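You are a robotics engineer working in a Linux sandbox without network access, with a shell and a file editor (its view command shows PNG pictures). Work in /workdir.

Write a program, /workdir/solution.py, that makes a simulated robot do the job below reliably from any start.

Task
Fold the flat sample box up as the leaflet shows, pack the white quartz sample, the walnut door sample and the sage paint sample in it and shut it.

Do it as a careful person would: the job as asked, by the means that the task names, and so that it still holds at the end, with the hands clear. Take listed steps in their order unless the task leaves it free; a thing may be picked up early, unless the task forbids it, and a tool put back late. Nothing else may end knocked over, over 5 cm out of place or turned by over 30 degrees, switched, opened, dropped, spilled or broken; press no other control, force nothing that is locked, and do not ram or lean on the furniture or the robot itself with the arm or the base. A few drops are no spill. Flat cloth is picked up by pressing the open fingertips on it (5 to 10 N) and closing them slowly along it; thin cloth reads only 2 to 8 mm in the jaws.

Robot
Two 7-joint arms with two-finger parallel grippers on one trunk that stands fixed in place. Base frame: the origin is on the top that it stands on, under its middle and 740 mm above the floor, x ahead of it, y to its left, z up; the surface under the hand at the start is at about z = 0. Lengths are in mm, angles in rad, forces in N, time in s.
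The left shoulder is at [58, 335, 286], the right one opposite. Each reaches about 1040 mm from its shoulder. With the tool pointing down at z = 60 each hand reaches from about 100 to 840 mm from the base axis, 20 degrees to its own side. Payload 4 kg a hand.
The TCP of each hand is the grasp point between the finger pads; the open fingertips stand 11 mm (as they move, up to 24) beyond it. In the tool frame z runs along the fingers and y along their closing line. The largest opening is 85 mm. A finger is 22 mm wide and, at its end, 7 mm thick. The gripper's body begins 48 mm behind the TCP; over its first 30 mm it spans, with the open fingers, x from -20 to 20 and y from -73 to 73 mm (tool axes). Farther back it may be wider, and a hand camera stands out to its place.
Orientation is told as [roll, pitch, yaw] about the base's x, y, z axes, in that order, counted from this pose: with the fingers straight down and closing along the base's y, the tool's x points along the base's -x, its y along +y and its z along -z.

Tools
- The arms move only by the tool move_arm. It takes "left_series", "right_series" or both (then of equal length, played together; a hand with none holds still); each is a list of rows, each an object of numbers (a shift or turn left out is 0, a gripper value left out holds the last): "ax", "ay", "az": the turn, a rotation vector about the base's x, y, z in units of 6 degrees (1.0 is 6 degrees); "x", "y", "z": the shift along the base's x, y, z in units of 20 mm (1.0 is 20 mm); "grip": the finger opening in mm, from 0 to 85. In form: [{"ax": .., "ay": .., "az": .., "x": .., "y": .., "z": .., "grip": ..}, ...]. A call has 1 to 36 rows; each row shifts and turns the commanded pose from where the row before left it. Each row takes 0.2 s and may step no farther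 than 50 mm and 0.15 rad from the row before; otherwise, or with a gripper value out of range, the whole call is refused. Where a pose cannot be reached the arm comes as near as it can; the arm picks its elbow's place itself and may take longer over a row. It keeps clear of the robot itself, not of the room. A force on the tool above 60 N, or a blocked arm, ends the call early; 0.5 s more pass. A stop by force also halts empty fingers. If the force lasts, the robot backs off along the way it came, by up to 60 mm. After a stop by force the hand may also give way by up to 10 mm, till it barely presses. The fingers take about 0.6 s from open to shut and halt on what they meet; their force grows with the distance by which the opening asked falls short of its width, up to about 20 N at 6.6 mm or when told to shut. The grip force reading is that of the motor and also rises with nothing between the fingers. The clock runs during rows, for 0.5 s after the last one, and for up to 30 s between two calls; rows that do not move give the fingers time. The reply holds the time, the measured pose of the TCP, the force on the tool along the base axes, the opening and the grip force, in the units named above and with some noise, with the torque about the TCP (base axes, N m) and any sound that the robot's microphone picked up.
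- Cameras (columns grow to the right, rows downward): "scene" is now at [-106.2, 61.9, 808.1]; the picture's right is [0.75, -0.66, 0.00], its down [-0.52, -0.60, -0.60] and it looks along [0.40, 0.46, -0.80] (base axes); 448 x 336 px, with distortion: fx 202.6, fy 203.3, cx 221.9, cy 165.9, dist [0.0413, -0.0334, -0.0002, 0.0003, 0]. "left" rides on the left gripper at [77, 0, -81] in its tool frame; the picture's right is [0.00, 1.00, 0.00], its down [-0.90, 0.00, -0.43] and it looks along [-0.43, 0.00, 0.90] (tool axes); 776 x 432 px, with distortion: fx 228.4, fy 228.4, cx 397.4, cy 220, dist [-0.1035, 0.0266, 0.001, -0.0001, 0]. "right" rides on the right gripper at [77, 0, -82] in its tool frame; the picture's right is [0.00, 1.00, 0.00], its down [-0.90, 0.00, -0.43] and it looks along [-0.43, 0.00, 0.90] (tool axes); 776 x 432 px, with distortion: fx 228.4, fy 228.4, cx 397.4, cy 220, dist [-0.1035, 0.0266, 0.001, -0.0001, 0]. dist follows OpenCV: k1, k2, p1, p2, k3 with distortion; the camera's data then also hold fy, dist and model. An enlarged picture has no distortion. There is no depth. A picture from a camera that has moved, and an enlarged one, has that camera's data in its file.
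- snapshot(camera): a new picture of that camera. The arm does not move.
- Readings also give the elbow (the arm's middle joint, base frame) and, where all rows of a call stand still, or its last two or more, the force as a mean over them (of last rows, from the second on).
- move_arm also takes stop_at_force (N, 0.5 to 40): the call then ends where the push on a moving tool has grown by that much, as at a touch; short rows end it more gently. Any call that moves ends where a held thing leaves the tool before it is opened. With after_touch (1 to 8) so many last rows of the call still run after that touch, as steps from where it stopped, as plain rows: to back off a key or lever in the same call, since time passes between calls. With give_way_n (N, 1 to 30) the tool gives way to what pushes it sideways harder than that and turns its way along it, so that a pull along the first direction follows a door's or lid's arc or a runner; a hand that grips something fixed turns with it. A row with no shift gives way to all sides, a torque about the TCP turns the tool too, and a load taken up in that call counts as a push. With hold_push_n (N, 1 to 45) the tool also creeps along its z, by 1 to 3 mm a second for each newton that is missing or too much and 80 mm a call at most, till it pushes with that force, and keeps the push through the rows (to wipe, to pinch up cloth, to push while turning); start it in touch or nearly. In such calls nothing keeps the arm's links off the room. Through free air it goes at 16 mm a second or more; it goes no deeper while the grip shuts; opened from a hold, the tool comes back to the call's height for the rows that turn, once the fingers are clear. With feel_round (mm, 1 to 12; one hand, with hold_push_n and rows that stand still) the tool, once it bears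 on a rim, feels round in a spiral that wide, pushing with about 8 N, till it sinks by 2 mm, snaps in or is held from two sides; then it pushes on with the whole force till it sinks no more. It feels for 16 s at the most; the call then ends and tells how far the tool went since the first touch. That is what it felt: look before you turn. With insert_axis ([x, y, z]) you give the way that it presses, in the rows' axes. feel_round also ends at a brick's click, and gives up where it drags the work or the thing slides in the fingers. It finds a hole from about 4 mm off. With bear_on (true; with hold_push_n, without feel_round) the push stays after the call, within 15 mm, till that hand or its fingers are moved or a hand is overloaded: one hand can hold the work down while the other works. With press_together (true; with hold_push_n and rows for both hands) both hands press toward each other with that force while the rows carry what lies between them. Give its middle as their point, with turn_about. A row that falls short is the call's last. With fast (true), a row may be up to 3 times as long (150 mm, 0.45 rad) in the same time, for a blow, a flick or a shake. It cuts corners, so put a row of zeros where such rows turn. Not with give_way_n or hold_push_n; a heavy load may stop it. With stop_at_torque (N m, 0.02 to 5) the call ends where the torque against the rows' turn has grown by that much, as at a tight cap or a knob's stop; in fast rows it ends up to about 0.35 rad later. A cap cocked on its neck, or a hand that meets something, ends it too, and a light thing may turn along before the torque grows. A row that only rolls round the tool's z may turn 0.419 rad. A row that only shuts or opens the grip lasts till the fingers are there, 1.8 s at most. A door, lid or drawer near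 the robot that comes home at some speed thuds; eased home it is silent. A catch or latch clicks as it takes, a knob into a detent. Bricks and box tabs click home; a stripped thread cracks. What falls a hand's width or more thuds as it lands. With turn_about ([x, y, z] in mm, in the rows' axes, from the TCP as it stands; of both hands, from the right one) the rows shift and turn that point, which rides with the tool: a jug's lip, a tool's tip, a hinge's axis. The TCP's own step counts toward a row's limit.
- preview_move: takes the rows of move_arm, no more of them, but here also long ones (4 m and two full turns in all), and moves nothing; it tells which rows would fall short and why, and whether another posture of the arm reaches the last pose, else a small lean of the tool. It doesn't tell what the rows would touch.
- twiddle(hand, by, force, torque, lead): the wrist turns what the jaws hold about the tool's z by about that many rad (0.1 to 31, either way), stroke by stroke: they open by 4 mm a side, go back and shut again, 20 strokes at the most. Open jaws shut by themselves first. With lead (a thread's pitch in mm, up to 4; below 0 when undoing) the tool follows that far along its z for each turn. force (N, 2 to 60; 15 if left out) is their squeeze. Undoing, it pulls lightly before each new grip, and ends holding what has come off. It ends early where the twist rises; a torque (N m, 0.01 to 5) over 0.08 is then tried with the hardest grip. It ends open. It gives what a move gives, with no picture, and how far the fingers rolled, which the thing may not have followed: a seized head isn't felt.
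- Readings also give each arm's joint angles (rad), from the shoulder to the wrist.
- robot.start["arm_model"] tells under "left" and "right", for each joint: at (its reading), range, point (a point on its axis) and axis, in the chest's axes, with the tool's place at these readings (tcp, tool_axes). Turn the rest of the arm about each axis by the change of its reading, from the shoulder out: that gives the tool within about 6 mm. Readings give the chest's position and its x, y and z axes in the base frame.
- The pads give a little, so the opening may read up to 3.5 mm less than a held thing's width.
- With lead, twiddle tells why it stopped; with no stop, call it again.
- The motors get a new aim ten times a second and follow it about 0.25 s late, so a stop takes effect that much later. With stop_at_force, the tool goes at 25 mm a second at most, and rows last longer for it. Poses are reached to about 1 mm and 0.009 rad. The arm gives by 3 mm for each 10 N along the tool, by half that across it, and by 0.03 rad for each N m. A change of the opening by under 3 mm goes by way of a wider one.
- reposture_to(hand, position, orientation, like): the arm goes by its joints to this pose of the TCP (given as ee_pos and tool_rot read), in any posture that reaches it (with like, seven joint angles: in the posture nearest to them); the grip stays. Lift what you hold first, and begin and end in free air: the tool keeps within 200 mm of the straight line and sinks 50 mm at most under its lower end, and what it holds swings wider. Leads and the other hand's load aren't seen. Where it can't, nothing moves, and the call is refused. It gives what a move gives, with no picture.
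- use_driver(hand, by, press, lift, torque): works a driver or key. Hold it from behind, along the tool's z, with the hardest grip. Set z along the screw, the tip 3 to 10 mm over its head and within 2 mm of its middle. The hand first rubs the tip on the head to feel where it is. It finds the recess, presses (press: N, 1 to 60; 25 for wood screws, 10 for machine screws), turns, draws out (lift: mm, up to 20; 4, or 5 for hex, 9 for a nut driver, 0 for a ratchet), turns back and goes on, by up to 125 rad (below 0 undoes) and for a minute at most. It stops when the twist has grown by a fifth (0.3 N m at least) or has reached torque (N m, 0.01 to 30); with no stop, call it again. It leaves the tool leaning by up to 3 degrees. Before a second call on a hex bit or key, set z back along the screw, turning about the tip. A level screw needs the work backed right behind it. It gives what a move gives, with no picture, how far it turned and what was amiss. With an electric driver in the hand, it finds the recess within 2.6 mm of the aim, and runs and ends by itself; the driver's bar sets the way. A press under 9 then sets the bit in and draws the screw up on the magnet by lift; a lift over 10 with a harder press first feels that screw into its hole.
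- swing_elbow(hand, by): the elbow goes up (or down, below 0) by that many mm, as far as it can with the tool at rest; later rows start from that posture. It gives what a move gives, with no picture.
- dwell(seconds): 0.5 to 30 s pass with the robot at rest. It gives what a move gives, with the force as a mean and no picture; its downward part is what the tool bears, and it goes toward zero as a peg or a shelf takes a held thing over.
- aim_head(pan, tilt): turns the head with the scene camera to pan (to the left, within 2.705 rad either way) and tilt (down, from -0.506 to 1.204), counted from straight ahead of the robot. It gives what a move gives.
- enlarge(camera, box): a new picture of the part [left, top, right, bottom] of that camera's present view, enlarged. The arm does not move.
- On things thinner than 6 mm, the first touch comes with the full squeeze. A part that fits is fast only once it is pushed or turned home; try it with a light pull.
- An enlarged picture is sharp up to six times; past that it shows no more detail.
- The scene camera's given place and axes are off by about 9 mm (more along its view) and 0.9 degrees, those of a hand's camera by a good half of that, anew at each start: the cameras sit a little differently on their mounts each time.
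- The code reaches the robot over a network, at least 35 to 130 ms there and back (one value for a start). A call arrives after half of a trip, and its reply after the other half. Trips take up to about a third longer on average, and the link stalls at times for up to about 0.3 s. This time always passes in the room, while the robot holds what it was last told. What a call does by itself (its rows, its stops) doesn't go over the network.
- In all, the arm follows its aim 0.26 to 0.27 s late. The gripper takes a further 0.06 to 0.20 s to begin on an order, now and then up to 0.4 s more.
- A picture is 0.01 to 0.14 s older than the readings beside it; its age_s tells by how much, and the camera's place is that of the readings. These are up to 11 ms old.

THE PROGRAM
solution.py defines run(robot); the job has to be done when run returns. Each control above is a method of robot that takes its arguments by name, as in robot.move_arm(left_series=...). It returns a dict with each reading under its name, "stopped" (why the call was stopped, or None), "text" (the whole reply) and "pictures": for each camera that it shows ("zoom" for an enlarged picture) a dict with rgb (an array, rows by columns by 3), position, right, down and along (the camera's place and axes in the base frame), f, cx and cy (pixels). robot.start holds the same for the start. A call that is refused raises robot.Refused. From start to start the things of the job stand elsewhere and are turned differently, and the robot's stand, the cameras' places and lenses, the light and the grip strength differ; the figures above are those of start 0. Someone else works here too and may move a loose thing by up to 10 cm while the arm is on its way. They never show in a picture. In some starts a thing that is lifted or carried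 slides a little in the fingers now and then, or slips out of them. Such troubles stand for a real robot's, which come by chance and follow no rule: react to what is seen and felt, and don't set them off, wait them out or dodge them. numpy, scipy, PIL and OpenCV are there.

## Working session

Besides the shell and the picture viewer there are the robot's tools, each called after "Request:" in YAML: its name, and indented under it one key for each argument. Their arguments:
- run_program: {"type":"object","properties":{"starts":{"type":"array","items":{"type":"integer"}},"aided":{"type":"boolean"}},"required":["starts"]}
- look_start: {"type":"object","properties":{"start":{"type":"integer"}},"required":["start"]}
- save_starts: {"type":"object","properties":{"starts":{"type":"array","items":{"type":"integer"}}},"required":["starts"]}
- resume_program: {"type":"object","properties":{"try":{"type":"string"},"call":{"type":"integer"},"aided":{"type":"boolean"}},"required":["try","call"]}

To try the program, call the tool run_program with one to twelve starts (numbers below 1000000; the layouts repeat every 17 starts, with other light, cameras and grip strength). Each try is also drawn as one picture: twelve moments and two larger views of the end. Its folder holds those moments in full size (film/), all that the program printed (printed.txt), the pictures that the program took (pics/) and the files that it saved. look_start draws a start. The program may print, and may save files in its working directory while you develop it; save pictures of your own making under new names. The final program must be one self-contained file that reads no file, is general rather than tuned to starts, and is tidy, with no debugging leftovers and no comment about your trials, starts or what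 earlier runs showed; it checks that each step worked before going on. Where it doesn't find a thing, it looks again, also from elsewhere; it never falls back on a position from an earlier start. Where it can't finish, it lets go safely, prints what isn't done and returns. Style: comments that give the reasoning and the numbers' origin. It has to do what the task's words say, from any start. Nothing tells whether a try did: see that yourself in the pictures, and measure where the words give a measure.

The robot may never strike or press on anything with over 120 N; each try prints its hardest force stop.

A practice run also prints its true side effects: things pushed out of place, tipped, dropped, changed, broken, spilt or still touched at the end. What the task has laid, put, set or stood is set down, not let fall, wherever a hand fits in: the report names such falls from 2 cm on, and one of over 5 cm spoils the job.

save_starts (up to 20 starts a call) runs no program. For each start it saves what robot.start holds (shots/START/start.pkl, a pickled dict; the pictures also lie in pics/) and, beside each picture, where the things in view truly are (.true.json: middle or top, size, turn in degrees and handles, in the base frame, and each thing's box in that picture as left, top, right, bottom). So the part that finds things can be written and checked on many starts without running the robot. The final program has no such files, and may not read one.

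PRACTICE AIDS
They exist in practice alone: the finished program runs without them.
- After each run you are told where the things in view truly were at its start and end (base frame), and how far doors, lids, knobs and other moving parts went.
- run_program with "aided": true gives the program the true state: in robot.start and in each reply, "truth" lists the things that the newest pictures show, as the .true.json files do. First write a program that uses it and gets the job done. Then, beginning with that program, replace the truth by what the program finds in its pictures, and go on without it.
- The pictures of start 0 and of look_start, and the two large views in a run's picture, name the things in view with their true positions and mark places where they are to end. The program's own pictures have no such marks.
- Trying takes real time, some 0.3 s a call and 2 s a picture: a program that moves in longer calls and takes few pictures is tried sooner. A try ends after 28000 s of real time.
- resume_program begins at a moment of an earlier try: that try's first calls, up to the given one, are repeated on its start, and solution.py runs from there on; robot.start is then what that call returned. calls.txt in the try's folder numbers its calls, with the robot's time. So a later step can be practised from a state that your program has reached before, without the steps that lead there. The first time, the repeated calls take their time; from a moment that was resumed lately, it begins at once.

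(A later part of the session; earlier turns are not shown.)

View /workdir/tmp/m.png

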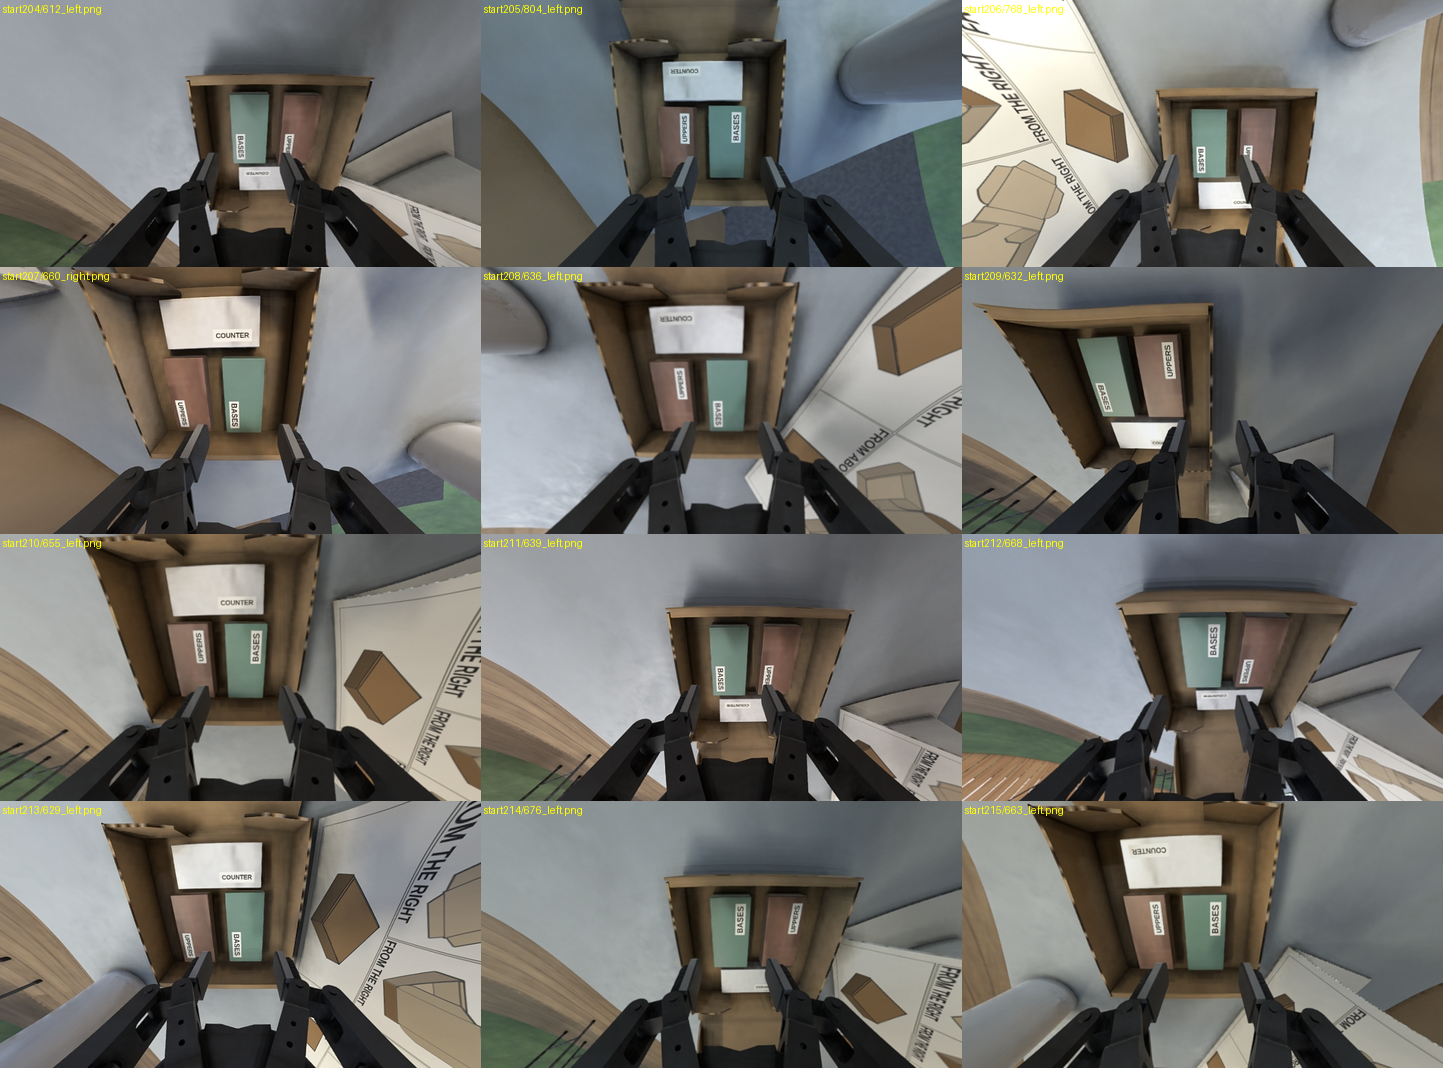

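```bash
cd /workdir && grep -l "passed its limit" runs/0[56]*/log.txt runs/07*/log.txt 2>/dev/null | head -20; for f in $(grep -l "passed its limit" runs/06*/log.txt); do echo "== $f"; grep -B6 -A4 -m1 "passed its limit" $f | cut -c1-200; done | head -90
```

```text
runs/063_start37/log.txt
runs/064_start52/log.txt
runs/064_start61/log.txt
runs/066_start58/log.txt
== runs/063_start37/log.txt
  325 score -inf
  342 look 1 err [ 0.7 -1.3 -0.4] rfe-43 
  350 bear r tip=-51,-45,4 e=0,0,0 F=1,-1,38 w=0 oF=0,0,0 
  356 look 2 err [ 0.8 -1.3 -0.5] rfe-43 
  356 way left (0, 0, 1)
  360 bear r tip=-51,-45,4 e=0,0,0 F=-1,-9,41 w=0 oF=0,1,0 
      HEARD 368 stopped in row 27 (right hand): the force on the tool passed its limit at 65 N (the readings are from after the stop); the command
  368 TROUBLE the left hand was stopped: stopped in row 27 (right hand): the force on the tool passed its limit at 65 N (the readings are from after the stop); the commanded pose is now the measured o
  368 trouble l tip=3,113,25 e=0,0,0 F=0,-2,0 w=0 oF=-1,-1,3 
  368 trouble r tip=-49,-53,5 e=2,-8,1 F=-1,-1,3 w=0 oF=0,-2,0 
  371 contradicted (np.int64(28), np.int64(29))
== runs/064_start52/log.txt
  235 lift l tip=0,152,0 e=0,11,0 F=1,15,1 w=0 oF=0,-7,41 
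  236 lift l tip=0,152,6 e=0,10,0 F=-1,15,-1 w=0 oF=0,-7,41 rs=7
  238 lift l tip=0,150,15 e=0,11,0 F=-1,15,-2 w=0 oF=0,-7,42 rs=16
  239 lift l tip=-1,146,24 e=-1,11,2 F=2,16,2 w=0 oF=1,-7,40 rs=28 box=122,-169,86t0
  240 lift l tip=-1,142,31 e=-1,12,1 F=0,16,2 w=0 oF=1,-7,41 rfe=-3 rs=36
  242 lift l tip=-1,122,35 e=-1,0,-1 F=0,0,0 w=0 oF=0,-8,41 rfe=-1 rs=13 box=122,-169,87t0
      HEARD 250 stopped in row 23 (right hand): the force on the tool passed its limit at 60 N (the readings are from after the stop); the command
  250 TROUBLE the left hand was stopped: stopped in row 23 (right hand): the force on the tool passed its limit at 60 N (the readings are from after the stop); the commanded pose is now the measured o
  250 trouble l tip=-3,117,30 e=0,0,0 F=1,-1,1 w=0 oF=-1,0,1 
  250 trouble r tip=58,-50,5 e=6,-2,0 F=-1,0,1 w=0 oF=1,-1,1 
  253 contradicted (np.int64(5), np.int64(87))
== runs/064_start61/log.txt
  544 look 1 err [ 1.5 -0.1 -0.3] lfe+4 fw=34 box=292,378,4t0
  552 bear r tip=0,-1,9 e=0,0,0 F=-1,-3,25 w=0 oF=0,0,0 
  559 look 1 err [ 7.3 -0.9 -0.8] lfe+6 rfe+4 
  559 way left (0, -24, 1)
  569 rolled l tip=81,0,21 e=-2,0,1 F=-3,0,3 w=30 oF=0,-1,25 fw=90 iw=55 lfe=90 wt=98
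  573 settled l tip=81,-1,9 e=-9,-3,6 F=-14,-2,20 w=32 oF=1,-1,25 fw=89 iw=62 wt=97 box=292,379,4t0
      HEARD 574 stopped in row 1 (right hand): the force on the tool passed its limit at 60 N (the readings are from after the stop); the commande
  574 TROUBLE the left hand was stopped: stopped in row 1 (right hand): the force on the tool passed its limit at 60 N (the readings are from after the stop); the commanded pose is now the measured on
  574 trouble l tip=79,0,10 e=0,0,0 F=1,0,6 w=15 oF=0,-1,1 
  574 trouble r tip=-6,0,10 e=0,0,1 F=0,-1,1 w=0 oF=1,0,6 
  579 look 1 err [ 4.4 -0.1 -0.5] fw+6 lfe+6 rfe+5 fw=51 iw=56 lfe=89 lid=0 rfe=89 wt=56
== runs/066_start58/log.txt
  158 moved l tip=0,0,6 e=0,0,0 F=2,-1,4 w=80 oF=1,0,0 box=270,346,38t0
  160 moved l tip=-2,25,6 e=0,0,0 F=0,-2,4 w=80 oF=0,0,-1 box=264,354,39t0
  162 moved l tip=-2,2,6 e=0,0,0 F=-1,3,7 w=80 oF=0,0,0 box=275,342,38t0
  164 turned l tip=-2,-1,6 e=0,0,0 F=0,-2,4 w=80 oF=0,-1,-1 
  166 turned l tip=0,-1,6 e=0,0,0 F=1,0,6 w=80 oF=0,0,-1 
  172 o80 f15 down l tip=-1,-2,5 e=0,0,0 F=2,0,15 w=82 oF=-1,0,1 
      HEARD 173 stopped in row 4 (left hand): the force on the tool passed its limit at 60 N (the readings are from after the stop); the commanded
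  173 moved l tip=6,-1,5 e=0,0,0 F=0,-1,3 w=80 oF=-1,0,0 box=279,344,38t0
  176 moved l tip=-18,-1,5 e=0,0,0 F=4,1,13 w=82 oF=1,1,0 box=270,338,38t0
  178 moved l tip=-21,23,4 e=0,0,0 F=0,-3,12 w=82 oF=-1,1,0 box=256,351,38t0
  180 moved l tip=-23,3,1 e=0,0,0 F=0,5,15 w=84 oF=-1,-1,0 box=265,339,38t0
```

```bash
cd /workdir && sed -n 215,370p dev/src/65_crew.py; grep -n "HOLD_FORCE" dev/src/*.py
```

```text
        """Finds the samples that have gone from their places. One that is not seen anywhere else
        may only have been hidden, and is looked for again when a hand gets to its place. If that
        fails too, the one place left is under the raised lid."""
        seen = self.seen
        while self.missing:
            self.let_go()
            name = self.missing.pop()
            found = self.find_sample(name, [], list(seen.head_views((-0.9, 0.9, 0.0))))
            self.trace("missing", name, found)
            if not found and name in self.sought and lid_slope(seen.angles) > 20:
                seen.loose[name], seen.heights[name] = outside(seen.place, np.array([-200.0, 0, 90])), 0.0
            self.sought.add(name)

    def find_box(self, worked=()):
        """Looks for the box from above, and measures all its folds anew."""
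        seen, views = self.seen, []
        folds = [*worked, *all_outcomes(seen.angles, [name for options in worked for name in options[0]])]
        self.let_go()
        for hand in HANDS:
            self.hands.shift(hand, max(OVER_LEAFLET - self.hands.pose(hand)[0][2], 0) * UP, step=25.0)
        for _ in range(6):
            view = self.view_of(on_places(box_points(seen.angles, 120.0), seen.place), views)
            views = views[-1:] + [view] * bool(view)
            if view and seen.seek_box(views):
                try:
                    if seen.follow_box(views, folds) or len(views) > 1:
                        return
                except Moved:
                    continue
        raise Trouble("the box is not to be found")

    def look(self, hand, worked=()):
        """Follows the box in the hands' pictures, this hand's first, if any. Hinges that a stroke has
        turned are looked at from elsewhere too, till there is no doubt about them."""
        seen, views = self.seen, []
        moving = [name for options in worked for name in options[0]]
        for camera in ((hand, OTHER[hand]) if hand else (None,)) + (None, None) * bool(worked):
            view = seen.view(camera) if camera else self.view_of(
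                on_places(box_points(seen.angles, 40.0, moving), seen.place), views, (240, 300, 370))
            if view is None:
                break
            views.append(view)
            try:
                sure = seen.follow_box(views, worked)
            except Moved:
                self.trace("contradicted", seen.debug[2])
                self.find_box(worked)
                break
            if sure:
                break
        self.missing.update(name for view in views[:1] for name in set(seen.loose) - self.sought
                            if seen.is_gone(name, view))
        self.trace("look", len(views))

    def look_at_box(self, hand):
        """The last look before a hand goes down to the box."""
        before, pose = self.seen.place.copy(), self.hands.pose(hand)[0]
        self.look(hand)
        if misplacement(self.seen.place, before) > 20 or np.linalg.norm(self.hands.pose(hand)[0] - pose) > 5:
            raise Moved("the box has been moved")
        if self.missing:
            raise Moved("a sample has been moved")

    def join(self, ways, rated, least=-np.inf):
        """Brings the free hand to the start of one of its rated ways, while the holding hand
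        stays where it is; tells which way, or None."""
        hand, place = OTHER[self.holder], self.seen.place
        holding = self.arms[self.holder].spheres(self.hands.joints(self.holder),
                                                 self.hands.grip[self.holder])[None]
        numbers, swivels, scores, balls = rated
        if not len(numbers):
            return None
        gaps = gap_between(balls.reshape(len(balls), -1, 3), np.tile(RADII, balls.shape[1]),
                           holding, RADII)[:, 0]
        order = np.argsort(-scores - np.minimum(gaps, 40) / 2)
        for i in order[((gaps > ARM_GAP / 2) & (scores > least))[order]][:10]:
            found = self.posture_for(hand, ways.path(numbers[i], place), swivels[i], self.obstacles())
            if (found and gap_between(found[1], RADII, holding, RADII).min() > ARM_GAP / 2
                    and self.hands.travel(hand, found[0], self.around(hand), self.rng,
                                          ways.opening[numbers[i], 0])):
                return numbers[i]
        return None

    def hold_suits(self, step):
        """Whether the holding hand can stay where it is for this step."""
        if (not self.holder or step.hold is None or self.hands.force(self.holder)[2] < 18
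                or step.shove is not None and np.linalg.norm(step.shove) > 10):
            return False
        R, t = placed(self.seen.place)
        P, rot = self.hands.pose(self.holder)
        spots = step.hold.tips[:, -1]
        balls = (self.arms[self.holder].spheres(self.hands.joints(self.holder), 0) - t) @ R
        return (np.linalg.norm(spots - R.T @ (P + TIP * rot[:, 2] - t), axis=1).min() < 20
                and (step.hold.beside.distance(balls) - RADII)[FINGER_SPHERES:].min() > 6)

    def take_places(self, step):
        """Puts one hand on the box and the other at the start of its stroke; returns that hand
        and the choice of its way."""
        room, place = self.obstacles(), self.seen.place
        pairs = step.pairs(self.arms, place, room)
        if self.hold_suits(step) and pairs:
            hand = OTHER[self.holder]
            best = max(step.rate_work(self.arms, h, place, room, MARGIN)[2].max(initial=-1e3)
                       for h in HANDS)
            way = self.join(step.work, step.rate_work(self.arms, hand, place, room, MARGIN), best - 14)
            if way is not None:
                self.look_at_box(hand)
                return hand, step.work.choices[way]
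        self.let_go()
        postures = {}

        def posture(hand, ways, way, swivel):
            key = hand, id(ways), way, swivel
            if key not in postures and len(postures) < 40:
                postures[key] = self.posture_for(hand, ways.path(way, place), swivel, room)
            return postures.get(key)

        for _, hand, way, swivel, hold, hold_swivel in pairs:
            work = posture(hand, step.work, way, swivel)
            if not work:
                continue
            if hold is None:
                self.make_way(OTHER[hand], work[1])
                self.keep_off(OTHER[hand], on_places(step.points, place))
                break
            press = posture(OTHER[hand], step.hold, hold, hold_swivel)
            if press and gap_between(work[1], RADII, press[1], RADII).min() > ARM_GAP / 2:
                self.go_to(OTHER[hand], press[0], 0)
                self.look_at_box(OTHER[hand])
                self.press(OTHER[hand], step.hold, hold)
                break
        else:
            raise OutOfReach("the arms cannot get at it")
        self.go_to(hand, work[0], step.work.opening[way, 0])
        self.look_at_box(hand)
        return hand, step.work.choices[way]

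    def come_down(self, hand, P, R=None):
        """Goes down to a pose, ready to stop at anything that has been put in the way."""
        why = self.hands.move(hand, P, R, step=5.0, stop_at_force=6.0)
        if why and self.hands.pose(hand)[0][2] > P[2] + 5:
            raise Moved(f"the {hand} hand was stopped on its way down: {why}")

    def press(self, hand, ways, way):
        P, R, _ = ways.path(way, self.seen.place)
        self.hands.must_move(hand, P[0], R[0], step=30.0)
        self.come_down(hand, P[1] + UP)
        self.holder = hand
        self.hold_down()

    def hold_down(self, sideways=np.zeros(3)):
        force = self.hands.bear_down(self.holder, HOLD_FORCE, 8, sideways, bear_on=True)
        self.note("bear", self.holder)
        if force < 14:
            raise Trouble("the holding hand does not bear on the box")

dev/src/40_plan.py:9:HOLD_FORCE = 40.0  # N with which one hand holds the box down, if its arm can bear that
dev/src/40_plan.py:132:        push = np.minimum(arm.bearable(on_places(self.hold.P[holds, -1], place)), HOLD_FORCE)
dev/src/65_crew.py:366:        force = self.hands.bear_down(self.holder, HOLD_FORCE, 8, sideways, bear_on=True)
```

Request:
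run_program:
  starts: [216,217,218,219,220,221,222,223,224,225,226,227]

```text
start 216: the program ran to its end; ended at 1105 s after 559 calls; force stops 0; side effects: none; picture: runs/072_start216/film.png
truly, at the start (base frame, mm): flat sample box middle [266.0, 427.0, 2.0], turned 125.0 degrees; white quartz sample middle [450.0, 698.0, 10.0], turned 123.0 degrees; flat sample box inside top [265.0, 426.0, 3.0], turned 125.0 degrees; walnut door sample middle [601.0, 343.0, 10.0], turned 78.0 degrees; sage paint sample middle [589.0, 537.0, 10.0], turned -76.0 degrees; sample box leaflet middle [374.0, -11.0, 133.0], turned -136.0 degrees; flat sample box left front ear middle [434.0, 403.0, 2.0], turned to -0.0 degrees (shut 90.0, open 0.0); flat sample box wall top middle [389.0, 515.0, 2.0], turned to -0.0 degrees (shut 90.0, open 0.0); flat sample box front wall middle [366.0, 498.0, 2.0], turned to -0.0 degrees (shut 90.0, open 0.0); flat sample box inner wall middle [413.0, 531.0, 2.0], turned to 0.0 degrees (shut 90.0, open 0.0); flat sample box left side middle [334.0, 332.0, 2.0], turned to 0.0 degrees (shut 90.0, open 0.0); flat sample box right front ear middle [298.0, 594.0, 2.0], turned to -0.0 degrees (shut 90.0, open 0.0); flat sample box right side middle [198.0, 523.0, 2.0], turned to 0.0 degrees (shut 90.0, open 0.0); flat sample box left back ear middle [235.0, 261.0, 2.0], turned to 0.0 degrees (shut 90.0, open 0.0); flat sample box back wall middle [167.0, 356.0, 2.0], turned to -0.0 degrees (shut 90.0, open 0.0); flat sample box left lid wing middle [131.0, 199.0, 2.0], turned to 0.0 degrees (shut 90.0, open 0.0)
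truly, at the end (base frame, mm): flat sample box inside top [509.0, 346.0, 3.0], turned 109.0 degrees; flat sample box lid middle [503.0, 344.0, 51.0], turned to 93.6 degrees (shut 90.0, open 0.0); flat sample box left lid wing middle [535.0, 264.0, 30.0], turned to 92.6 degrees (shut 90.0, open 0.0); flat sample box back wall middle [418.0, 314.0, 27.0], turned to 87.6 degrees (shut 90.0, open 0.0); flat sample box left side middle [540.0, 260.0, 27.0], turned to 90.0 degrees (shut 90.0, open 0.0); flat sample box wall top middle [599.0, 377.0, 53.0], turned to 89.9 degrees (shut 90.0, open 0.0); flat sample box right lid wing middle [478.0, 426.0, 30.0], turned to 92.6 degrees (shut 90.0, open 0.0); flat sample box right side middle [480.0, 433.0, 27.0], turned to 89.7 degrees (shut 90.0, open 0.0); flat sample box lid flap middle [591.0, 374.0, 28.0], turned to 86.2 degrees (shut 90.0, open 0.0); flat sample box inner wall middle [595.0, 376.0, 27.0], turned to 89.3 degrees (shut 90.0, open 0.0); flat sample box front wall middle [602.0, 378.0, 27.0], turned to 89.4 degrees (shut 90.0, open 0.0); sample box leaflet middle [374.0, -11.0, 133.0], turned -136.0 degrees
truly, parts that move: flat sample box left front ear turns from 90 (shut) to 0 (open) degrees: -0 at the start, -77.1 to 148.7 on the way, 89.6 at the end; flat sample box wall top turns from 90 (shut) to 0 (open) degrees: -0 at the start, -0 to 97.8 on the way, 89.9 at the end; flat sample box front wall turns from 90 (shut) to 0 (open) degrees: -0 at the start, -0 to 90.5 on the way, 89.4 at the end; flat sample box inner wall turns from 90 (shut) to 0 (open) degrees: 0 at the start, 0 to 109.6 on the way, 89.3 at the end; flat sample box left side turns from 90 (shut) to 0 (open) degrees: 0 at the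 start, 0 to 160.6 on the way, 90 at the end; flat sample box right front ear turns from 90 (shut) to 0 (open) degrees: -0 at the start, -54.5 to 160.9 on the way, 89.6 at the end; flat sample box right side turns from 90 (shut) to 0 (open) degrees: 0 at the start, 0 to 155.3 on the way, 89.7 at the end; flat sample box left back ear turns from 90 (shut) to 0 (open) degrees: 0 at the start, -77.1 to 150.9 on the way, 89.5 at the end
The box is folded, packed and shut.

start 217: the simulator could not run this start; take another

start 218: the program ran to its end; ended at 1104 s after 597 calls; force stops 0; side effects: none; picture: runs/072_start218/film.png
truly, at the start (base frame, mm): flat sample box middle [278.0, 379.0, 2.0], turned 161.0 degrees; white quartz sample middle [511.0, 350.0, 10.0], turned -107.0 degrees; flat sample box inside top [278.0, 377.0, 3.0], turned 161.0 degrees; walnut door sample middle [489.0, 573.0, 10.0], turned -133.0 degrees; sage paint sample middle [655.0, 475.0, 10.0], turned 46.0 degrees; sample box leaflet middle [519.0, 77.0, 133.0], turned -133.0 degrees; flat sample box left front ear middle [428.0, 457.0, 2.0], turned to -0.0 degrees (shut 90.0, open 0.0); flat sample box inner wall middle [336.0, 549.0, 2.0], turned to 0.0 degrees (shut 90.0, open 0.0); flat sample box wall top middle [327.0, 522.0, 2.0], turned to -0.0 degrees (shut 90.0, open 0.0); flat sample box front wall middle [317.0, 495.0, 2.0], turned to -0.0 degrees (shut 90.0, open 0.0); flat sample box left lid wing middle [302.0, 114.0, 2.0], turned to 0.0 degrees (shut 90.0, open 0.0); flat sample box left side middle [389.0, 341.0, 2.0], turned to 0.0 degrees (shut 90.0, open 0.0); flat sample box left back ear middle [350.0, 226.0, 2.0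], turned to 0.0 degrees (shut 90.0, open 0.0); flat sample box lid flap middle [166.0, 46.0, 2.0], turned to 0.0 degrees (shut 90.0, open 0.0); flat sample box lid middle [202.0, 152.0, 2.0], turned to 0.0 degrees (shut 90.0, open 0.0); flat sample box right front ear middle [207.0, 532.0, 2.0], turned to -0.0 degrees (shut 90.0, open 0.0)
truly, at the end (base frame, mm): flat sample box inside top [449.0, 341.0, 3.0], turned 123.0 degrees; flat sample box lid middle [445.0, 338.0, 55.0], turned to 91.2 degrees (shut 90.0, open 0.0); flat sample box left lid wing middle [495.0, 268.0, 35.0], turned to 92.8 degrees (shut 90.0, open 0.0); flat sample box left side middle [501.0, 266.0, 27.0], turned to 89.8 degrees (shut 90.0, open 0.0); flat sample box back wall middle [369.0, 289.0, 27.0], turned to 87.5 degrees (shut 90.0, open 0.0); flat sample box wall top middle [529.0, 393.0, 52.0], turned to 92.3 degrees (shut 90.0, open 0.0); flat sample box lid flap middle [522.0, 389.0, 36.0], turned to 88.3 degrees (shut 90.0, open 0.0); flat sample box right lid wing middle [401.0, 413.0, 35.0], turned to 92.0 degrees (shut 90.0, open 0.0); flat sample box inner wall middle [526.0, 391.0, 27.0], turned to 86.9 degrees (shut 90.0, open 0.0); flat sample box right side middle [401.0, 419.0, 27.0], turned to 89.8 degrees (shut 90.0, open 0.0); flat sample box front wall middle [532.0, 395.0, 27.0], turned to 89.5 degrees (shut 90.0, open 0.0); sample box leaflet middle [519.0, 77.0, 133.0], turned -133.0 degrees
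truly, parts that move: flat sample box left front ear turns from 90 (shut) to 0 (open) degrees: -0 at the start, -74.8 to 154.3 on the way, 89.6 at the end; flat sample box inner wall turns from 90 (shut) to 0 (open) degrees: 0 at the start, 0 to 108.7 on the way, 86.9 at the end; flat sample box wall top turns from 90 (shut) to 0 (open) degrees: -0 at the start, -0 to 97.5 on the way, 92.3 at the end; flat sample box front wall turns from 90 (shut) to 0 (open) degrees: -0 at the start, -0 to 90 on the way, 89.5 at the end; flat sample box left lid wing turns from 90 (shut) to 0 (open) degrees: 0 at the start, 0 to 172 on the way, 92.8 at the end; flat sample box left side turns from 90 (shut) to 0 (open) degrees: 0 at the start, 0 to 160 on the way, 89.8 at the end; flat sample box left back ear turns from 90 (shut) to 0 (open) degrees: 0 at the start, -72.3 to 157.2 on the way, 90 at the end; flat sample box lid flap turns from 90 (shut) to 0 (open) degrees: 0 at the start, 0 to 136.8 on the way, 88.3 at the end
crease the left side: the jaws did not shut on the walnut door sample.
fold in the right back ear: the arms cannot get at it.
The box is folded, packed and shut.

start 219: the program ran to its end; ended at 1402 s after 732 calls; force stops 0; side effects: none; picture: runs/072_start219/film.png
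truly, at the start (base frame, mm): flat sample box middle [236.0, 404.0, 2.0], turned 150.0 degrees; white quartz sample middle [412.0, 641.0, 10.0], turned 42.0 degrees; flat sample box inside top [235.0, 403.0, 3.0], turned 150.0 degrees; walnut door sample middle [487.0, 490.0, 10.0], turned -120.0 degrees; sage paint sample middle [741.0, 433.0, 10.0], turned -112.0 degrees; sample box leaflet middle [502.0, 163.0, 133.0], turned -131.0 degrees; flat sample box left front ear middle [398.0, 452.0, 2.0], turned to -0.0 degrees (shut 90.0, open 0.0); flat sample box inner wall middle [325.0, 560.0, 2.0], turned to 0.0 degrees (shut 90.0, open 0.0); flat sample box wall top middle [311.0, 535.0, 2.0], turned to -0.0 degrees (shut 90.0, open 0.0); flat sample box front wall middle [297.0, 510.0, 2.0], turned to -0.0 degrees (shut 90.0, open 0.0); flat sample box left lid wing middle [208.0, 140.0, 2.0], turned to 0.0 degrees (shut 90.0, open 0.0); flat sample box left back ear middle [277.0, 240.0, 2.0], turned to 0.0 degrees (shut 90.0, open 0.0); flat sample box left side middle [338.0, 346.0, 2.0], turned to 0.0 degrees (shut 90.0, open 0.0); flat sample box right front ear middle [195.0, 569.0, 2.0], turned to -0.0 degrees (shut 90.0, open 0.0); flat sample box lid middle [117.0, 196.0, 2.0], turned to 0.0 degrees (shut 90.0, open 0.0); flat sample box lid flap middle [61.0, 99.0, 2.0], turned to 0.0 degrees (shut 90.0, open 0.0)
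truly, at the end (base frame, mm): flat sample box inside top [348.0, 387.0, 3.0], turned 10.0 degrees; flat sample box lid middle [347.0, 392.0, 51.0], turned to 93.4 degrees (shut 90.0, open 0.0); flat sample box right lid wing middle [432.0, 404.0, 31.0], turned to 92.8 degrees (shut 90.0, open 0.0); flat sample box right side middle [439.0, 401.0, 27.0], turned to 89.9 degrees (shut 90.0, open 0.0); flat sample box back wall middle [331.0, 481.0, 27.0], turned to 87.6 degrees (shut 90.0, open 0.0); flat sample box wall top middle [365.0, 293.0, 53.0], turned to 88.4 degrees (shut 90.0, open 0.0); flat sample box lid flap middle [363.0, 301.0, 28.0], turned to 86.3 degrees (shut 90.0, open 0.0); flat sample box inner wall middle [364.0, 297.0, 28.0], turned to 90.8 degrees (shut 90.0, open 0.0); flat sample box left lid wing middle [263.0, 374.0, 31.0], turned to 92.7 degrees (shut 90.0, open 0.0); flat sample box front wall middle [365.0, 290.0, 27.0], turned to 89.4 degrees (shut 90.0, open 0.0); flat sample box left side middle [258.0, 369.0, 27.0], turned to 89.8 degrees (shut 90.0, open 0.0); sample box leaflet middle [502.0, 163.0, 133.0], turned -131.0 degrees
truly, parts that move: flat sample box left front ear turns from 90 (shut) to 0 (open) degrees: -0 at the start, -76.2 to 153.3 on the way, 89.6 at the end; flat sample box inner wall turns from 90 (shut) to 0 (open) degrees: 0 at the start, 0 to 108.5 on the way, 90.8 at the end; flat sample box wall top turns from 90 (shut) to 0 (open) degrees: -0 at the start, -0 to 97.3 on the way, 88.4 at the end; flat sample box front wall turns from 90 (shut) to 0 (open) degrees: -0 at the start, -0 to 90.4 on the way, 89.4 at the end; flat sample box left lid wing turns from 90 (shut) to 0 (open) degrees: 0 at the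 start, 0 to 172 on the way, 92.7 at the end; flat sample box left back ear turns from 90 (shut) to 0 (open) degrees: 0 at the start, -76.2 to 151.7 on the way, 89.5 at the end; flat sample box left side turns from 90 (shut) to 0 (open) degrees: 0 at the start, 0 to 160.4 on the way, 89.8 at the end; flat sample box right front ear turns from 90 (shut) to 0 (open) degrees: -0 at the start, -78.7 to 154.9 on the way, 89.6 at the end
crease the left side: its edge slips off the fingertips.
crease the left lid wing: the arms cannot get at it.
crease the left lid wing: the box slides away under the holding hand.
raise the back wall: the holding hand does not bear on the box.
pack the white quartz sample: no hand can take it to the box.
pack the sage paint sample: the sage paint sample has been moved.
The box is folded, packed and shut.

start 220: the simulator could not run this start; take another

start 221: the program ran to its end; ended at 1197 s after 621 calls; force stops 0; side effects: none; picture: runs/072_start221/film.png
truly, at the start (base frame, mm): flat sample box middle [279.0, 312.0, 2.0], turned 122.0 degrees; white quartz sample middle [404.0, 691.0, 10.0], turned 27.0 degrees; flat sample box inside top [278.0, 311.0, 3.0], turned 122.0 degrees; walnut door sample middle [567.0, 629.0, 10.0], turned -105.0 degrees; sage paint sample middle [572.0, 338.0, 10.0], turned -166.0 degrees; sample box leaflet middle [433.0, 34.0, 133.0], turned -127.0 degrees; flat sample box left back ear middle [238.0, 148.0, 2.0], turned to 0.0 degrees (shut 90.0, open 0.0); flat sample box left side middle [341.0, 212.0, 2.0], turned to 0.0 degrees (shut 90.0, open 0.0); flat sample box inner wall middle [431.0, 407.0, 2.0], turned to 0.0 degrees (shut 90.0, open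 0.0); flat sample box right front ear middle [321.0, 476.0, 2.0], turned to -0.0 degrees (shut 90.0, open 0.0); flat sample box wall top middle [407.0, 392.0, 2.0], turned to -0.0 degrees (shut 90.0, open 0.0); flat sample box front wall middle [383.0, 377.0, 2.0], turned to -0.0 degrees (shut 90.0, open 0.0); flat sample box left lid wing middle [130.0, 93.0, 2.0], turned to 0.0 degrees (shut 90.0, open 0.0); flat sample box left front ear middle [445.0, 277.0, 2.0], turned to -0.0 degrees (shut 90.0, open 0.0); flat sample box back wall middle [175.0, 247.0, 2.0], turned to -0.0 degrees (shut 90.0, open 0.0); flat sample box right side middle [217.0, 411.0, 2.0], turned to 0.0 degrees (shut 90.0, open 0.0)
truly, at the end (base frame, mm): flat sample box inside top [360.0, 341.0, 3.0], turned 144.0 degrees; flat sample box lid middle [357.0, 337.0, 50.0], turned to 93.7 degrees (shut 90.0, open 0.0); flat sample box left lid wing middle [428.0, 289.0, 30.0], turned to 92.9 degrees (shut 90.0, open 0.0); flat sample box left side middle [435.0, 289.0, 27.0], turned to 89.9 degrees (shut 90.0, open 0.0); flat sample box back wall middle [303.0, 263.0, 27.0], turned to 87.7 degrees (shut 90.0, open 0.0); flat sample box wall top middle [416.0, 418.0, 52.0], turned to 92.1 degrees (shut 90.0, open 0.0); flat sample box inner wall middle [413.0, 415.0, 27.0], turned to 87.1 degrees (shut 90.0, open 0.0); flat sample box right lid wing middle [289.0, 390.0, 30.0], turned to 93.0 degrees (shut 90.0, open 0.0); flat sample box front wall middle [418.0, 421.0, 27.0], turned to 89.5 degrees (shut 90.0, open 0.0); flat sample box right side middle [287.0, 396.0, 27.0], turned to 89.8 degrees (shut 90.0, open 0.0); sample box leaflet middle [433.0, 34.0, 133.0], turned -127.0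 degrees
truly, parts that move: flat sample box left back ear turns from 90 (shut) to 0 (open) degrees: 0 at the start, -75.5 to 159 on the way, 90.5 at the end; flat sample box left side turns from 90 (shut) to 0 (open) degrees: 0 at the start, 0 to 160.1 on the way, 89.9 at the end; flat sample box inner wall turns from 90 (shut) to 0 (open) degrees: 0 at the start, 0 to 110 on the way, 87.1 at the end; flat sample box right front ear turns from 90 (shut) to 0 (open) degrees: -0 at the start, -76.7 to 151.9 on the way, 89.6 at the end; flat sample box wall top turns from 90 (shut) to 0 (open) degrees: -0 at the start, -0 to 98 on the way, 92.1 at the end; flat sample box front wall turns from 90 (shut) to 0 (open) degrees: -0 at the start, -0 to 90.5 on the way, 89.5 at the end; flat sample box left lid wing turns from 90 (shut) to 0 (open) degrees: 0 at the start, 0 to 172 on the way, 92.9 at the end; flat sample box left front ear turns from 90 (shut) to 0 (open) degrees: -0 at the start, -75.5 to 150.9 on the way, 89.6 at the end
fold in the left back ear: the arms cannot get at it.
The box is folded, packed and shut.

start 222: the program ran to its end; ended at 1497 s after 737 calls; force stops 0; side effects: none; picture: runs/072_start222/film.png
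truly, at the start (base frame, mm): flat sample box middle [121.0, -169.0, 2.0], turned 176.0 degrees; white quartz sample middle [94.0, 168.0, 10.0], turned -63.0 degrees; flat sample box inside top [121.0, -170.0, 3.0], turned 176.0 degrees; walnut door sample middle [3.0, 200.0, 10.0], turned 96.0 degrees; sage paint sample middle [273.0, 34.0, 10.0], turned 117.0 degrees; sample box leaflet middle [359.0, -283.0, 133.0], turned -92.0 degrees; flat sample box left front ear middle [246.0, -55.0, 2.0], turned to -0.0 degrees (shut 90.0, open 0.0); flat sample box left side middle [238.0, -177.0, 2.0], turned to 0.0 degrees (shut 90.0, open 0.0); flat sample box left back ear middle [230.0, -298.0, 2.0], turned to 0.0 degrees (shut 90.0, open 0.0); flat sample box front wall middle [130.0, -47.0, 2.0], turned to -0.0 degrees (shut 90.0, open 0.0); flat sample box wall top middle [132.0, -18.0, 2.0], turned to -0.0 degrees (shut 90.0, open 0.0); flat sample box inner wall middle [133.0, 10.0, 2.0], turned to 0.0 degrees (shut 90.0, open 0.0)
truly, at the end (base frame, mm): flat sample box inside top [352.0, 284.0, 3.0], turned 149.0 degrees; flat sample box lid middle [349.0, 280.0, 50.0], turned to 93.9 degrees (shut 90.0, open 0.0); flat sample box back wall middle [303.0, 202.0, 27.0], turned to 87.6 degrees (shut 90.0, open 0.0); flat sample box left lid wing middle [425.0, 238.0, 30.0], turned to 92.6 degrees (shut 90.0, open 0.0); flat sample box left side middle [431.0, 239.0, 27.0], turned to 89.8 degrees (shut 90.0, open 0.0); flat sample box right lid wing middle [277.0, 326.0, 30.0], turned to 93.1 degrees (shut 90.0, open 0.0); flat sample box wall top middle [400.0, 366.0, 52.0], turned to 92.2 degrees (shut 90.0, open 0.0); flat sample box right side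 middle [274.0, 333.0, 27.0], turned to 89.5 degrees (shut 90.0, open 0.0); flat sample box lid flap middle [396.0, 359.0, 26.0], turned to 85.8 degrees (shut 90.0, open 0.0); flat sample box inner wall middle [399.0, 363.0, 27.0], turned to 87.0 degrees (shut 90.0, open 0.0); flat sample box front wall middle [402.0, 369.0, 27.0], turned to 89.5 degrees (shut 90.0, open 0.0); sample box leaflet middle [359.0, -283.0, 133.0], turned -92.0 degrees
truly, parts that move: flat sample box left front ear turns from 90 (shut) to 0 (open) degrees: -0 at the start, -77.2 to 150.5 on the way, 89.6 at the end; flat sample box left side turns from 90 (shut) to 0 (open) degrees: 0 at the start, 0 to 160.6 on the way, 89.8 at the end; flat sample box left back ear turns from 90 (shut) to 0 (open) degrees: 0 at the start, -77.2 to 157.8 on the way, 89.5 at the end; flat sample box front wall turns from 90 (shut) to 0 (open) degrees: -0 at the start, -0 to 90.4 on the way, 89.5 at the end; flat sample box wall top turns from 90 (shut) to 0 (open) degrees: -0 at the start, -0 to 97.8 on the way, 92.2 at the end; flat sample box inner wall turns from 90 (shut) to 0 (open) degrees: 0 at the start, 0 to 110.5 on the way, 87 at the end; flat sample box back wall turns from 90 (shut) to 0 (open) degrees: -0 at the start, -0.4 to 90.5 on the way, 87.6 at the end; flat sample box right front ear turns from 90 (shut) to 0 (open) degrees: -0 at the start, -60.5 to 153.6 on the way, 89.6 at the end
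The box is folded, packed and shut.

start 223: the program ran to its end; ended at 1376 s after 718 calls; force stops 0; side effects: none; picture: runs/072_start223/film.png
truly, at the start (base frame, mm): flat sample box middle [281.0, 279.0, 2.0], turned 120.0 degrees; white quartz sample middle [613.0, 469.0, 10.0], turned 138.0 degrees; flat sample box inside top [279.0, 278.0, 3.0], turned 120.0 degrees; walnut door sample middle [466.0, 532.0, 10.0], turned -146.0 degrees; sage paint sample middle [548.0, 257.0, 10.0], turned 127.0 degrees; sample box leaflet middle [348.0, -45.0, 133.0], turned -130.0 degrees; flat sample box left side middle [340.0, 178.0, 2.0], turned to 0.0 degrees (shut 90.0, open 0.0); flat sample box left back ear middle [235.0, 116.0, 2.0], turned to 0.0 degrees (shut 90.0, open 0.0); flat sample box right front ear middle [327.0, 442.0, 2.0], turned to -0.0 degrees (shut 90.0, open 0.0); flat sample box inner wall middle [435.0, 370.0, 2.0], turned to 0.0 degrees (shut 90.0, open 0.0); flat sample box wall top middle [411.0, 355.0, 2.0], turned to -0.0 degrees (shut 90.0, open 0.0); flat sample box left front ear middle [445.0, 240.0, 2.0], turned to -0.0 degrees (shut 90.0, open 0.0); flat sample box front wall middle [386.0, 341.0, 2.0], turned to -0.0 degrees (shut 90.0, open 0.0); flat sample box left lid wing middle [126.0, 63.0, 2.0], turned to 0.0 degrees (shut 90.0, open 0.0); flat sample box back wall middle [175.0, 217.0, 2.0], turned to -0.0 degrees (shut 90.0, open 0.0); flat sample box right side middle [221.0, 380.0, 2.0], turned to 0.0 degrees (shut 90.0, open 0.0)
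truly, at the end (base frame, mm): flat sample box middle [337.0, 250.0, 2.0], turned -53.0 degrees; flat sample box inside top [339.0, 251.0, 3.0], turned -53.0 degrees; flat sample box lid middle [343.0, 255.0, 50.0], turned to 93.7 degrees (shut 90.0, open 0.0); flat sample box right lid wing middle [392.0, 184.0, 30.0], turned to 91.7 degrees (shut 90.0, open 0.0); flat sample box right side middle [392.0, 177.0, 27.0], turned to 89.9 degrees (shut 90.0, open 0.0); flat sample box back wall middle [416.0, 309.0, 27.0], turned to 87.6 degrees (shut 90.0, open 0.0); flat sample box wall top middle [263.0, 195.0, 53.0], turned to 89.8 degrees (shut 90.0, open 0.0); flat sample box lid flap middle [269.0, 200.0, 27.0], turned to 86.1 degrees (shut 90.0, open 0.0); flat sample box inner wall middle [266.0, 197.0, 27.0], turned to 89.4 degrees (shut 90.0, open 0.0); flat sample box left lid wing middle [289.0, 322.0, 30.0], turned to 91.7 degrees (shut 90.0, open 0.0); flat sample box front wall middle [260.0, 193.0, 27.0], turned to 89.4 degrees (shut 90.0, open 0.0); flat sample box left side middle [283.0, 324.0, 27.0], turned to 89.8 degrees (shut 90.0, open 0.0); sample box leaflet middle [348.0, -45.0, 133.0], turned -130.0 degrees
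truly, parts that move: flat sample box left side turns from 90 (shut) to 0 (open) degrees: 0 at the start, 0 to 160.2 on the way, 89.8 at the end; flat sample box left back ear turns from 90 (shut) to 0 (open) degrees: 0 at the start, -73.6 to 154.3 on the way, 89.5 at the end; flat sample box right front ear turns from 90 (shut) to 0 (open) degrees: -0 at the start, -77.5 to 156.5 on the way, 89.6 at the end; flat sample box inner wall turns from 90 (shut) to 0 (open) degrees: 0 at the start, 0 to 110 on the way, 89.4 at the end; flat sample box wall top turns from 90 (shut) to 0 (open) degrees: -0 at the start, -0 to 97.9 on the way, 89.8 at the end; flat sample box left front ear turns from 90 (shut) to 0 (open) degrees: -0 at the start, -75.7 to 151.6 on the way, 89.6 at the end; flat sample box front wall turns from 90 (shut) to 0 (open) degrees: -0 at the start, -0 to 90.5 on the way, 89.4 at the end; flat sample box left lid wing turns from 90 (shut) to 0 (open) degrees: 0 at the start, 0 to 172 on the way, 91.7 at the end
crease the right side: the walnut door sample has been moved.
The box is folded, packed and shut.

start 224: the program ran to its end; ended at 1285 s after 684 calls; force stops 0; side effects: none; picture: runs/072_start224/film.png
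truly, at the start (base frame, mm): flat sample box middle [162.0, -113.0, 2.0], turned -174.0 degrees; white quartz sample middle [264.0, 208.0, 10.0], turned -141.0 degrees; flat sample box inside top [162.0, -115.0, 3.0], turned -174.0 degrees; walnut door sample middle [393.0, -60.0, 10.0], turned 54.0 degrees; sage paint sample middle [452.0, 88.0, 10.0], turned -3.0 degrees; sample box leaflet middle [462.0, -364.0, 133.0], turned -105.0 degrees; flat sample box left back ear middle [291.0, -222.0, 2.0], turned to 0.0 degrees (shut 90.0, open 0.0); flat sample box left side middle [279.0, -101.0, 2.0], turned to 0.0 degrees (shut 90.0, open 0.0); flat sample box left lid wing middle [294.0, -343.0, 2.0], turned to 0.0 degrees (shut 90.0, open 0.0); flat sample box back wall middle [175.0, -234.0, 2.0], turned to -0.0 degrees (shut 90.0, open 0.0); flat sample box left front ear middle [266.0, 21.0, 2.0], turned to -0.0 degrees (shut 90.0, open 0.0); flat sample box lid middle [187.0, -351.0, 2.0], turned to 0.0 degrees (shut 90.0, open 0.0); flat sample box lid flap middle [199.0, -463.0, 2.0], turned to 0.0 degrees (shut 90.0, open 0.0); flat sample box front wall middle [149.0, 9.0, 2.0], turned to -0.0 degrees (shut 90.0, open 0.0)
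truly, at the end (base frame, mm): flat sample box inside top [326.0, 34.0, 3.0], turned 150.0 degrees; flat sample box lid middle [323.0, 29.0, 52.0], turned to 92.8 degrees (shut 90.0, open 0.0); flat sample box left lid wing middle [399.0, -11.0, 32.0], turned to 92.7 degrees (shut 90.0, open 0.0); flat sample box left side middle [406.0, -11.0, 27.0], turned to 89.9 degrees (shut 90.0, open 0.0); flat sample box back wall middle [278.0, -49.0, 27.0], turned to 87.6 degrees (shut 90.0, open 0.0); flat sample box wall top middle [374.0, 116.0, 52.0], turned to 92.0 degrees (shut 90.0, open 0.0); flat sample box lid flap middle [370.0, 109.0, 30.0], turned to 87.0 degrees (shut 90.0, open 0.0); flat sample box right lid wing middle [252.0, 74.0, 32.0], turned to 97.5 degrees (shut 90.0, open 0.0); flat sample box inner wall middle [372.0, 113.0, 27.0], turned to 87.2 degrees (shut 90.0, open 0.0); flat sample box front wall middle [375.0, 119.0, 27.0], turned to 89.5 degrees (shut 90.0, open 0.0); flat sample box right side middle [248.0, 81.0, 27.0], turned to 89.8 degrees (shut 90.0, open 0.0); sample box leaflet middle [462.0, -364.0, 133.0], turned -105.0 degrees
truly, parts that move: flat sample box left back ear turns from 90 (shut) to 0 (open) degrees: 0 at the start, -78.2 to 157.6 on the way, 89.7 at the end; flat sample box left side turns from 90 (shut) to 0 (open) degrees: 0 at the start, 0 to 160.8 on the way, 89.9 at the end; flat sample box left lid wing turns from 90 (shut) to 0 (open) degrees: 0 at the start, 0 to 172 on the way, 92.7 at the end; flat sample box back wall turns from 90 (shut) to 0 (open) degrees: -0 at the start, -0.5 to 90.5 on the way, 87.6 at the end; flat sample box left front ear turns from 90 (shut) to 0 (open) degrees: -0 at the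 start, -78.2 to 156.7 on the way, 89.6 at the end; flat sample box lid turns from 90 (shut) to 0 (open) degrees: 0 at the start, -10 to 92.8 on the way, 92.8 at the end; flat sample box lid flap turns from 90 (shut) to 0 (open) degrees: 0 at the start, 0 to 137 on the way, 87 at the end; flat sample box front wall turns from 90 (shut) to 0 (open) degrees: -0 at the start, -0 to 90.4 on the way, 89.5 at the end
crease the lid flap: its edge slips off the fingertips.
crease the right lid wing: not far enough yet.
The box is folded, packed and shut.

start 225: the program ran to its end; ended at 1487 s after 780 calls; force stops 0; side effects: none; picture: runs/072_start225/film.png
truly, at the start (base frame, mm): flat sample box middle [317.0, 380.0, 2.0], turned 113.0 degrees; white quartz sample middle [366.0, 665.0, 10.0], turned 52.0 degrees; flat sample box inside top [316.0, 379.0, 3.0], turned 113.0 degrees; walnut door sample middle [523.0, 580.0, 10.0], turned 104.0 degrees; sage paint sample middle [667.0, 422.0, 10.0], turned 148.0 degrees; sample box leaflet middle [493.0, 70.0, 133.0], turned -131.0 degrees; flat sample box right front ear middle [383.0, 536.0, 2.0], turned to -0.0 degrees (shut 90.0, open 0.0); flat sample box wall top middle [456.0, 440.0, 2.0], turned to -0.0 degrees (shut 90.0, open 0.0); flat sample box inner wall middle [482.0, 451.0, 2.0], turned to 0.0 degrees (shut 90.0, open 0.0); flat sample box front wall middle [429.0, 428.0, 2.0], turned to -0.0 degrees (shut 90.0, open 0.0); flat sample box right side middle [271.0, 487.0, 2.0], turned to 0.0 degrees (shut 90.0, open 0.0); flat sample box left back ear middle [252.0, 224.0, 2.0], turned to 0.0 degrees (shut 90.0, open 0.0); flat sample box left side middle [364.0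, 272.0, 2.0], turned to 0.0 degrees (shut 90.0, open 0.0); flat sample box left front ear middle [476.0, 321.0, 2.0], turned to -0.0 degrees (shut 90.0, open 0.0); flat sample box right back ear middle [159.0, 439.0, 2.0], turned to 0.0 degrees (shut 90.0, open 0.0); flat sample box left lid wing middle [137.0, 185.0, 2.0], turned to 0.0 degrees (shut 90.0, open 0.0)
truly, at the end (base frame, mm): flat sample box inside top [231.0, 125.0, 3.0], turned -16.0 degrees; flat sample box lid middle [233.0, 130.0, 54.0], turned to 91.3 degrees (shut 90.0, open 0.0); flat sample box right lid wing middle [314.0, 103.0, 34.0], turned to 92.5 degrees (shut 90.0, open 0.0); flat sample box back wall middle [258.0, 218.0, 27.0], turned to 87.7 degrees (shut 90.0, open 0.0); flat sample box right side middle [319.0, 98.0, 27.0], turned to 90.0 degrees (shut 90.0, open 0.0); flat sample box wall top middle [205.0, 34.0, 53.0], turned to 90.4 degrees (shut 90.0, open 0.0); flat sample box left lid wing middle [149.0, 151.0, 34.0], turned to 92.1 degrees (shut 90.0, open 0.0); flat sample box lid flap middle [207.0, 42.0, 34.0], turned to 88.2 degrees (shut 90.0, open 0.0); flat sample box left side middle [143.0, 149.0, 27.0], turned to 89.9 degrees (shut 90.0, open 0.0); flat sample box inner wall middle [206.0, 38.0, 27.0], turned to 88.8 degrees (shut 90.0, open 0.0); flat sample box front wall middle [204.0, 31.0, 27.0], turned to 89.4 degrees (shut 90.0, open 0.0); sample box leaflet middle [493.0, 70.0, 133.0], turned -131.0 degrees
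truly, parts that move: flat sample box right front ear turns from 90 (shut) to 0 (open) degrees: -0 at the start, -77.8 to 157.2 on the way, 89.6 at the end; flat sample box wall top turns from 90 (shut) to 0 (open) degrees: -0 at the start, -0 to 97.9 on the way, 90.4 at the end; flat sample box inner wall turns from 90 (shut) to 0 (open) degrees: 0 at the start, 0 to 108.6 on the way, 88.8 at the end; flat sample box front wall turns from 90 (shut) to 0 (open) degrees: -0 at the start, -0 to 90.5 on the way, 89.4 at the end; flat sample box right side turns from 90 (shut) to 0 (open) degrees: 0 at the start, 0 to 160.8 on the way, 90 at the end; flat sample box left back ear turns from 90 (shut) to 0 (open) degrees: 0 at the start, -77.5 to 152.1 on the way, 89.5 at the end; flat sample box left side turns from 90 (shut) to 0 (open) degrees: 0 at the start, 0 to 160.7 on the way, 89.9 at the end; flat sample box left front ear turns from 90 (shut) to 0 (open) degrees: -0 at the start, -77.5 to 153.7 on the way, 89.6 at the end
crease the right side: the white quartz sample is not where it was.
crease the right side: the white quartz sample is not where it was.
pack the white quartz sample: the left hand was stopped: stopped in row 36 (left hand): the held thing left the tool; the commanded pose is now the measured one.
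pack the white quartz sample: the left hand was stopped: stopped in row 10 (left hand): the held thing left the tool; the commanded pose is now the measured one.
The box is folded, packed and shut.

start 226: the program ran to its end; ended at 1247 s after 652 calls; force stops 0; side effects: none; picture: runs/072_start226/film.png
truly, at the start (base frame, mm): flat sample box middle [331.0, 408.0, 2.0], turned 113.0 degrees; white quartz sample middle [369.0, 646.0, 10.0], turned -139.0 degrees; flat sample box inside top [329.0, 407.0, 3.0], turned 113.0 degrees; walnut door sample middle [577.0, 280.0, 10.0], turned -64.0 degrees; sage paint sample middle [720.0, 407.0, 10.0], turned -128.0 degrees; sample box leaflet middle [399.0, 44.0, 133.0], turned -131.0 degrees; flat sample box right front ear middle [398.0, 563.0, 2.0], turned to -0.0 degrees (shut 90.0, open 0.0); flat sample box inner wall middle [496.0, 478.0, 2.0], turned to 0.0 degrees (shut 90.0, open 0.0); flat sample box wall top middle [470.0, 467.0, 2.0], turned to -0.0 degrees (shut 90.0, open 0.0); flat sample box front wall middle [443.0, 456.0, 2.0], turned to -0.0 degrees (shut 90.0, open 0.0); flat sample box right side middle [285.0, 515.0, 2.0], turned to 0.0 degrees (shut 90.0, open 0.0); flat sample box left front ear middle [490.0, 348.0, 2.0], turned to -0.0 degrees (shut 90.0, open 0.0); flat sample box left side middle [377.0, 300.0, 2.0], turned to 0.0 degrees (shut 90.0, open 0.0); flat sample box right back ear middle [173.0, 467.0, 2.0], turned to 0.0 degrees (shut 90.0, open 0.0); flat sample box back wall middle [219.0, 360.0, 2.0], turned to -0.0 degrees (shut 90.0, open 0.0); flat sample box left back ear middle [265.0, 252.0, 2.0], turned to 0.0 degrees (shut 90.0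, open 0.0)
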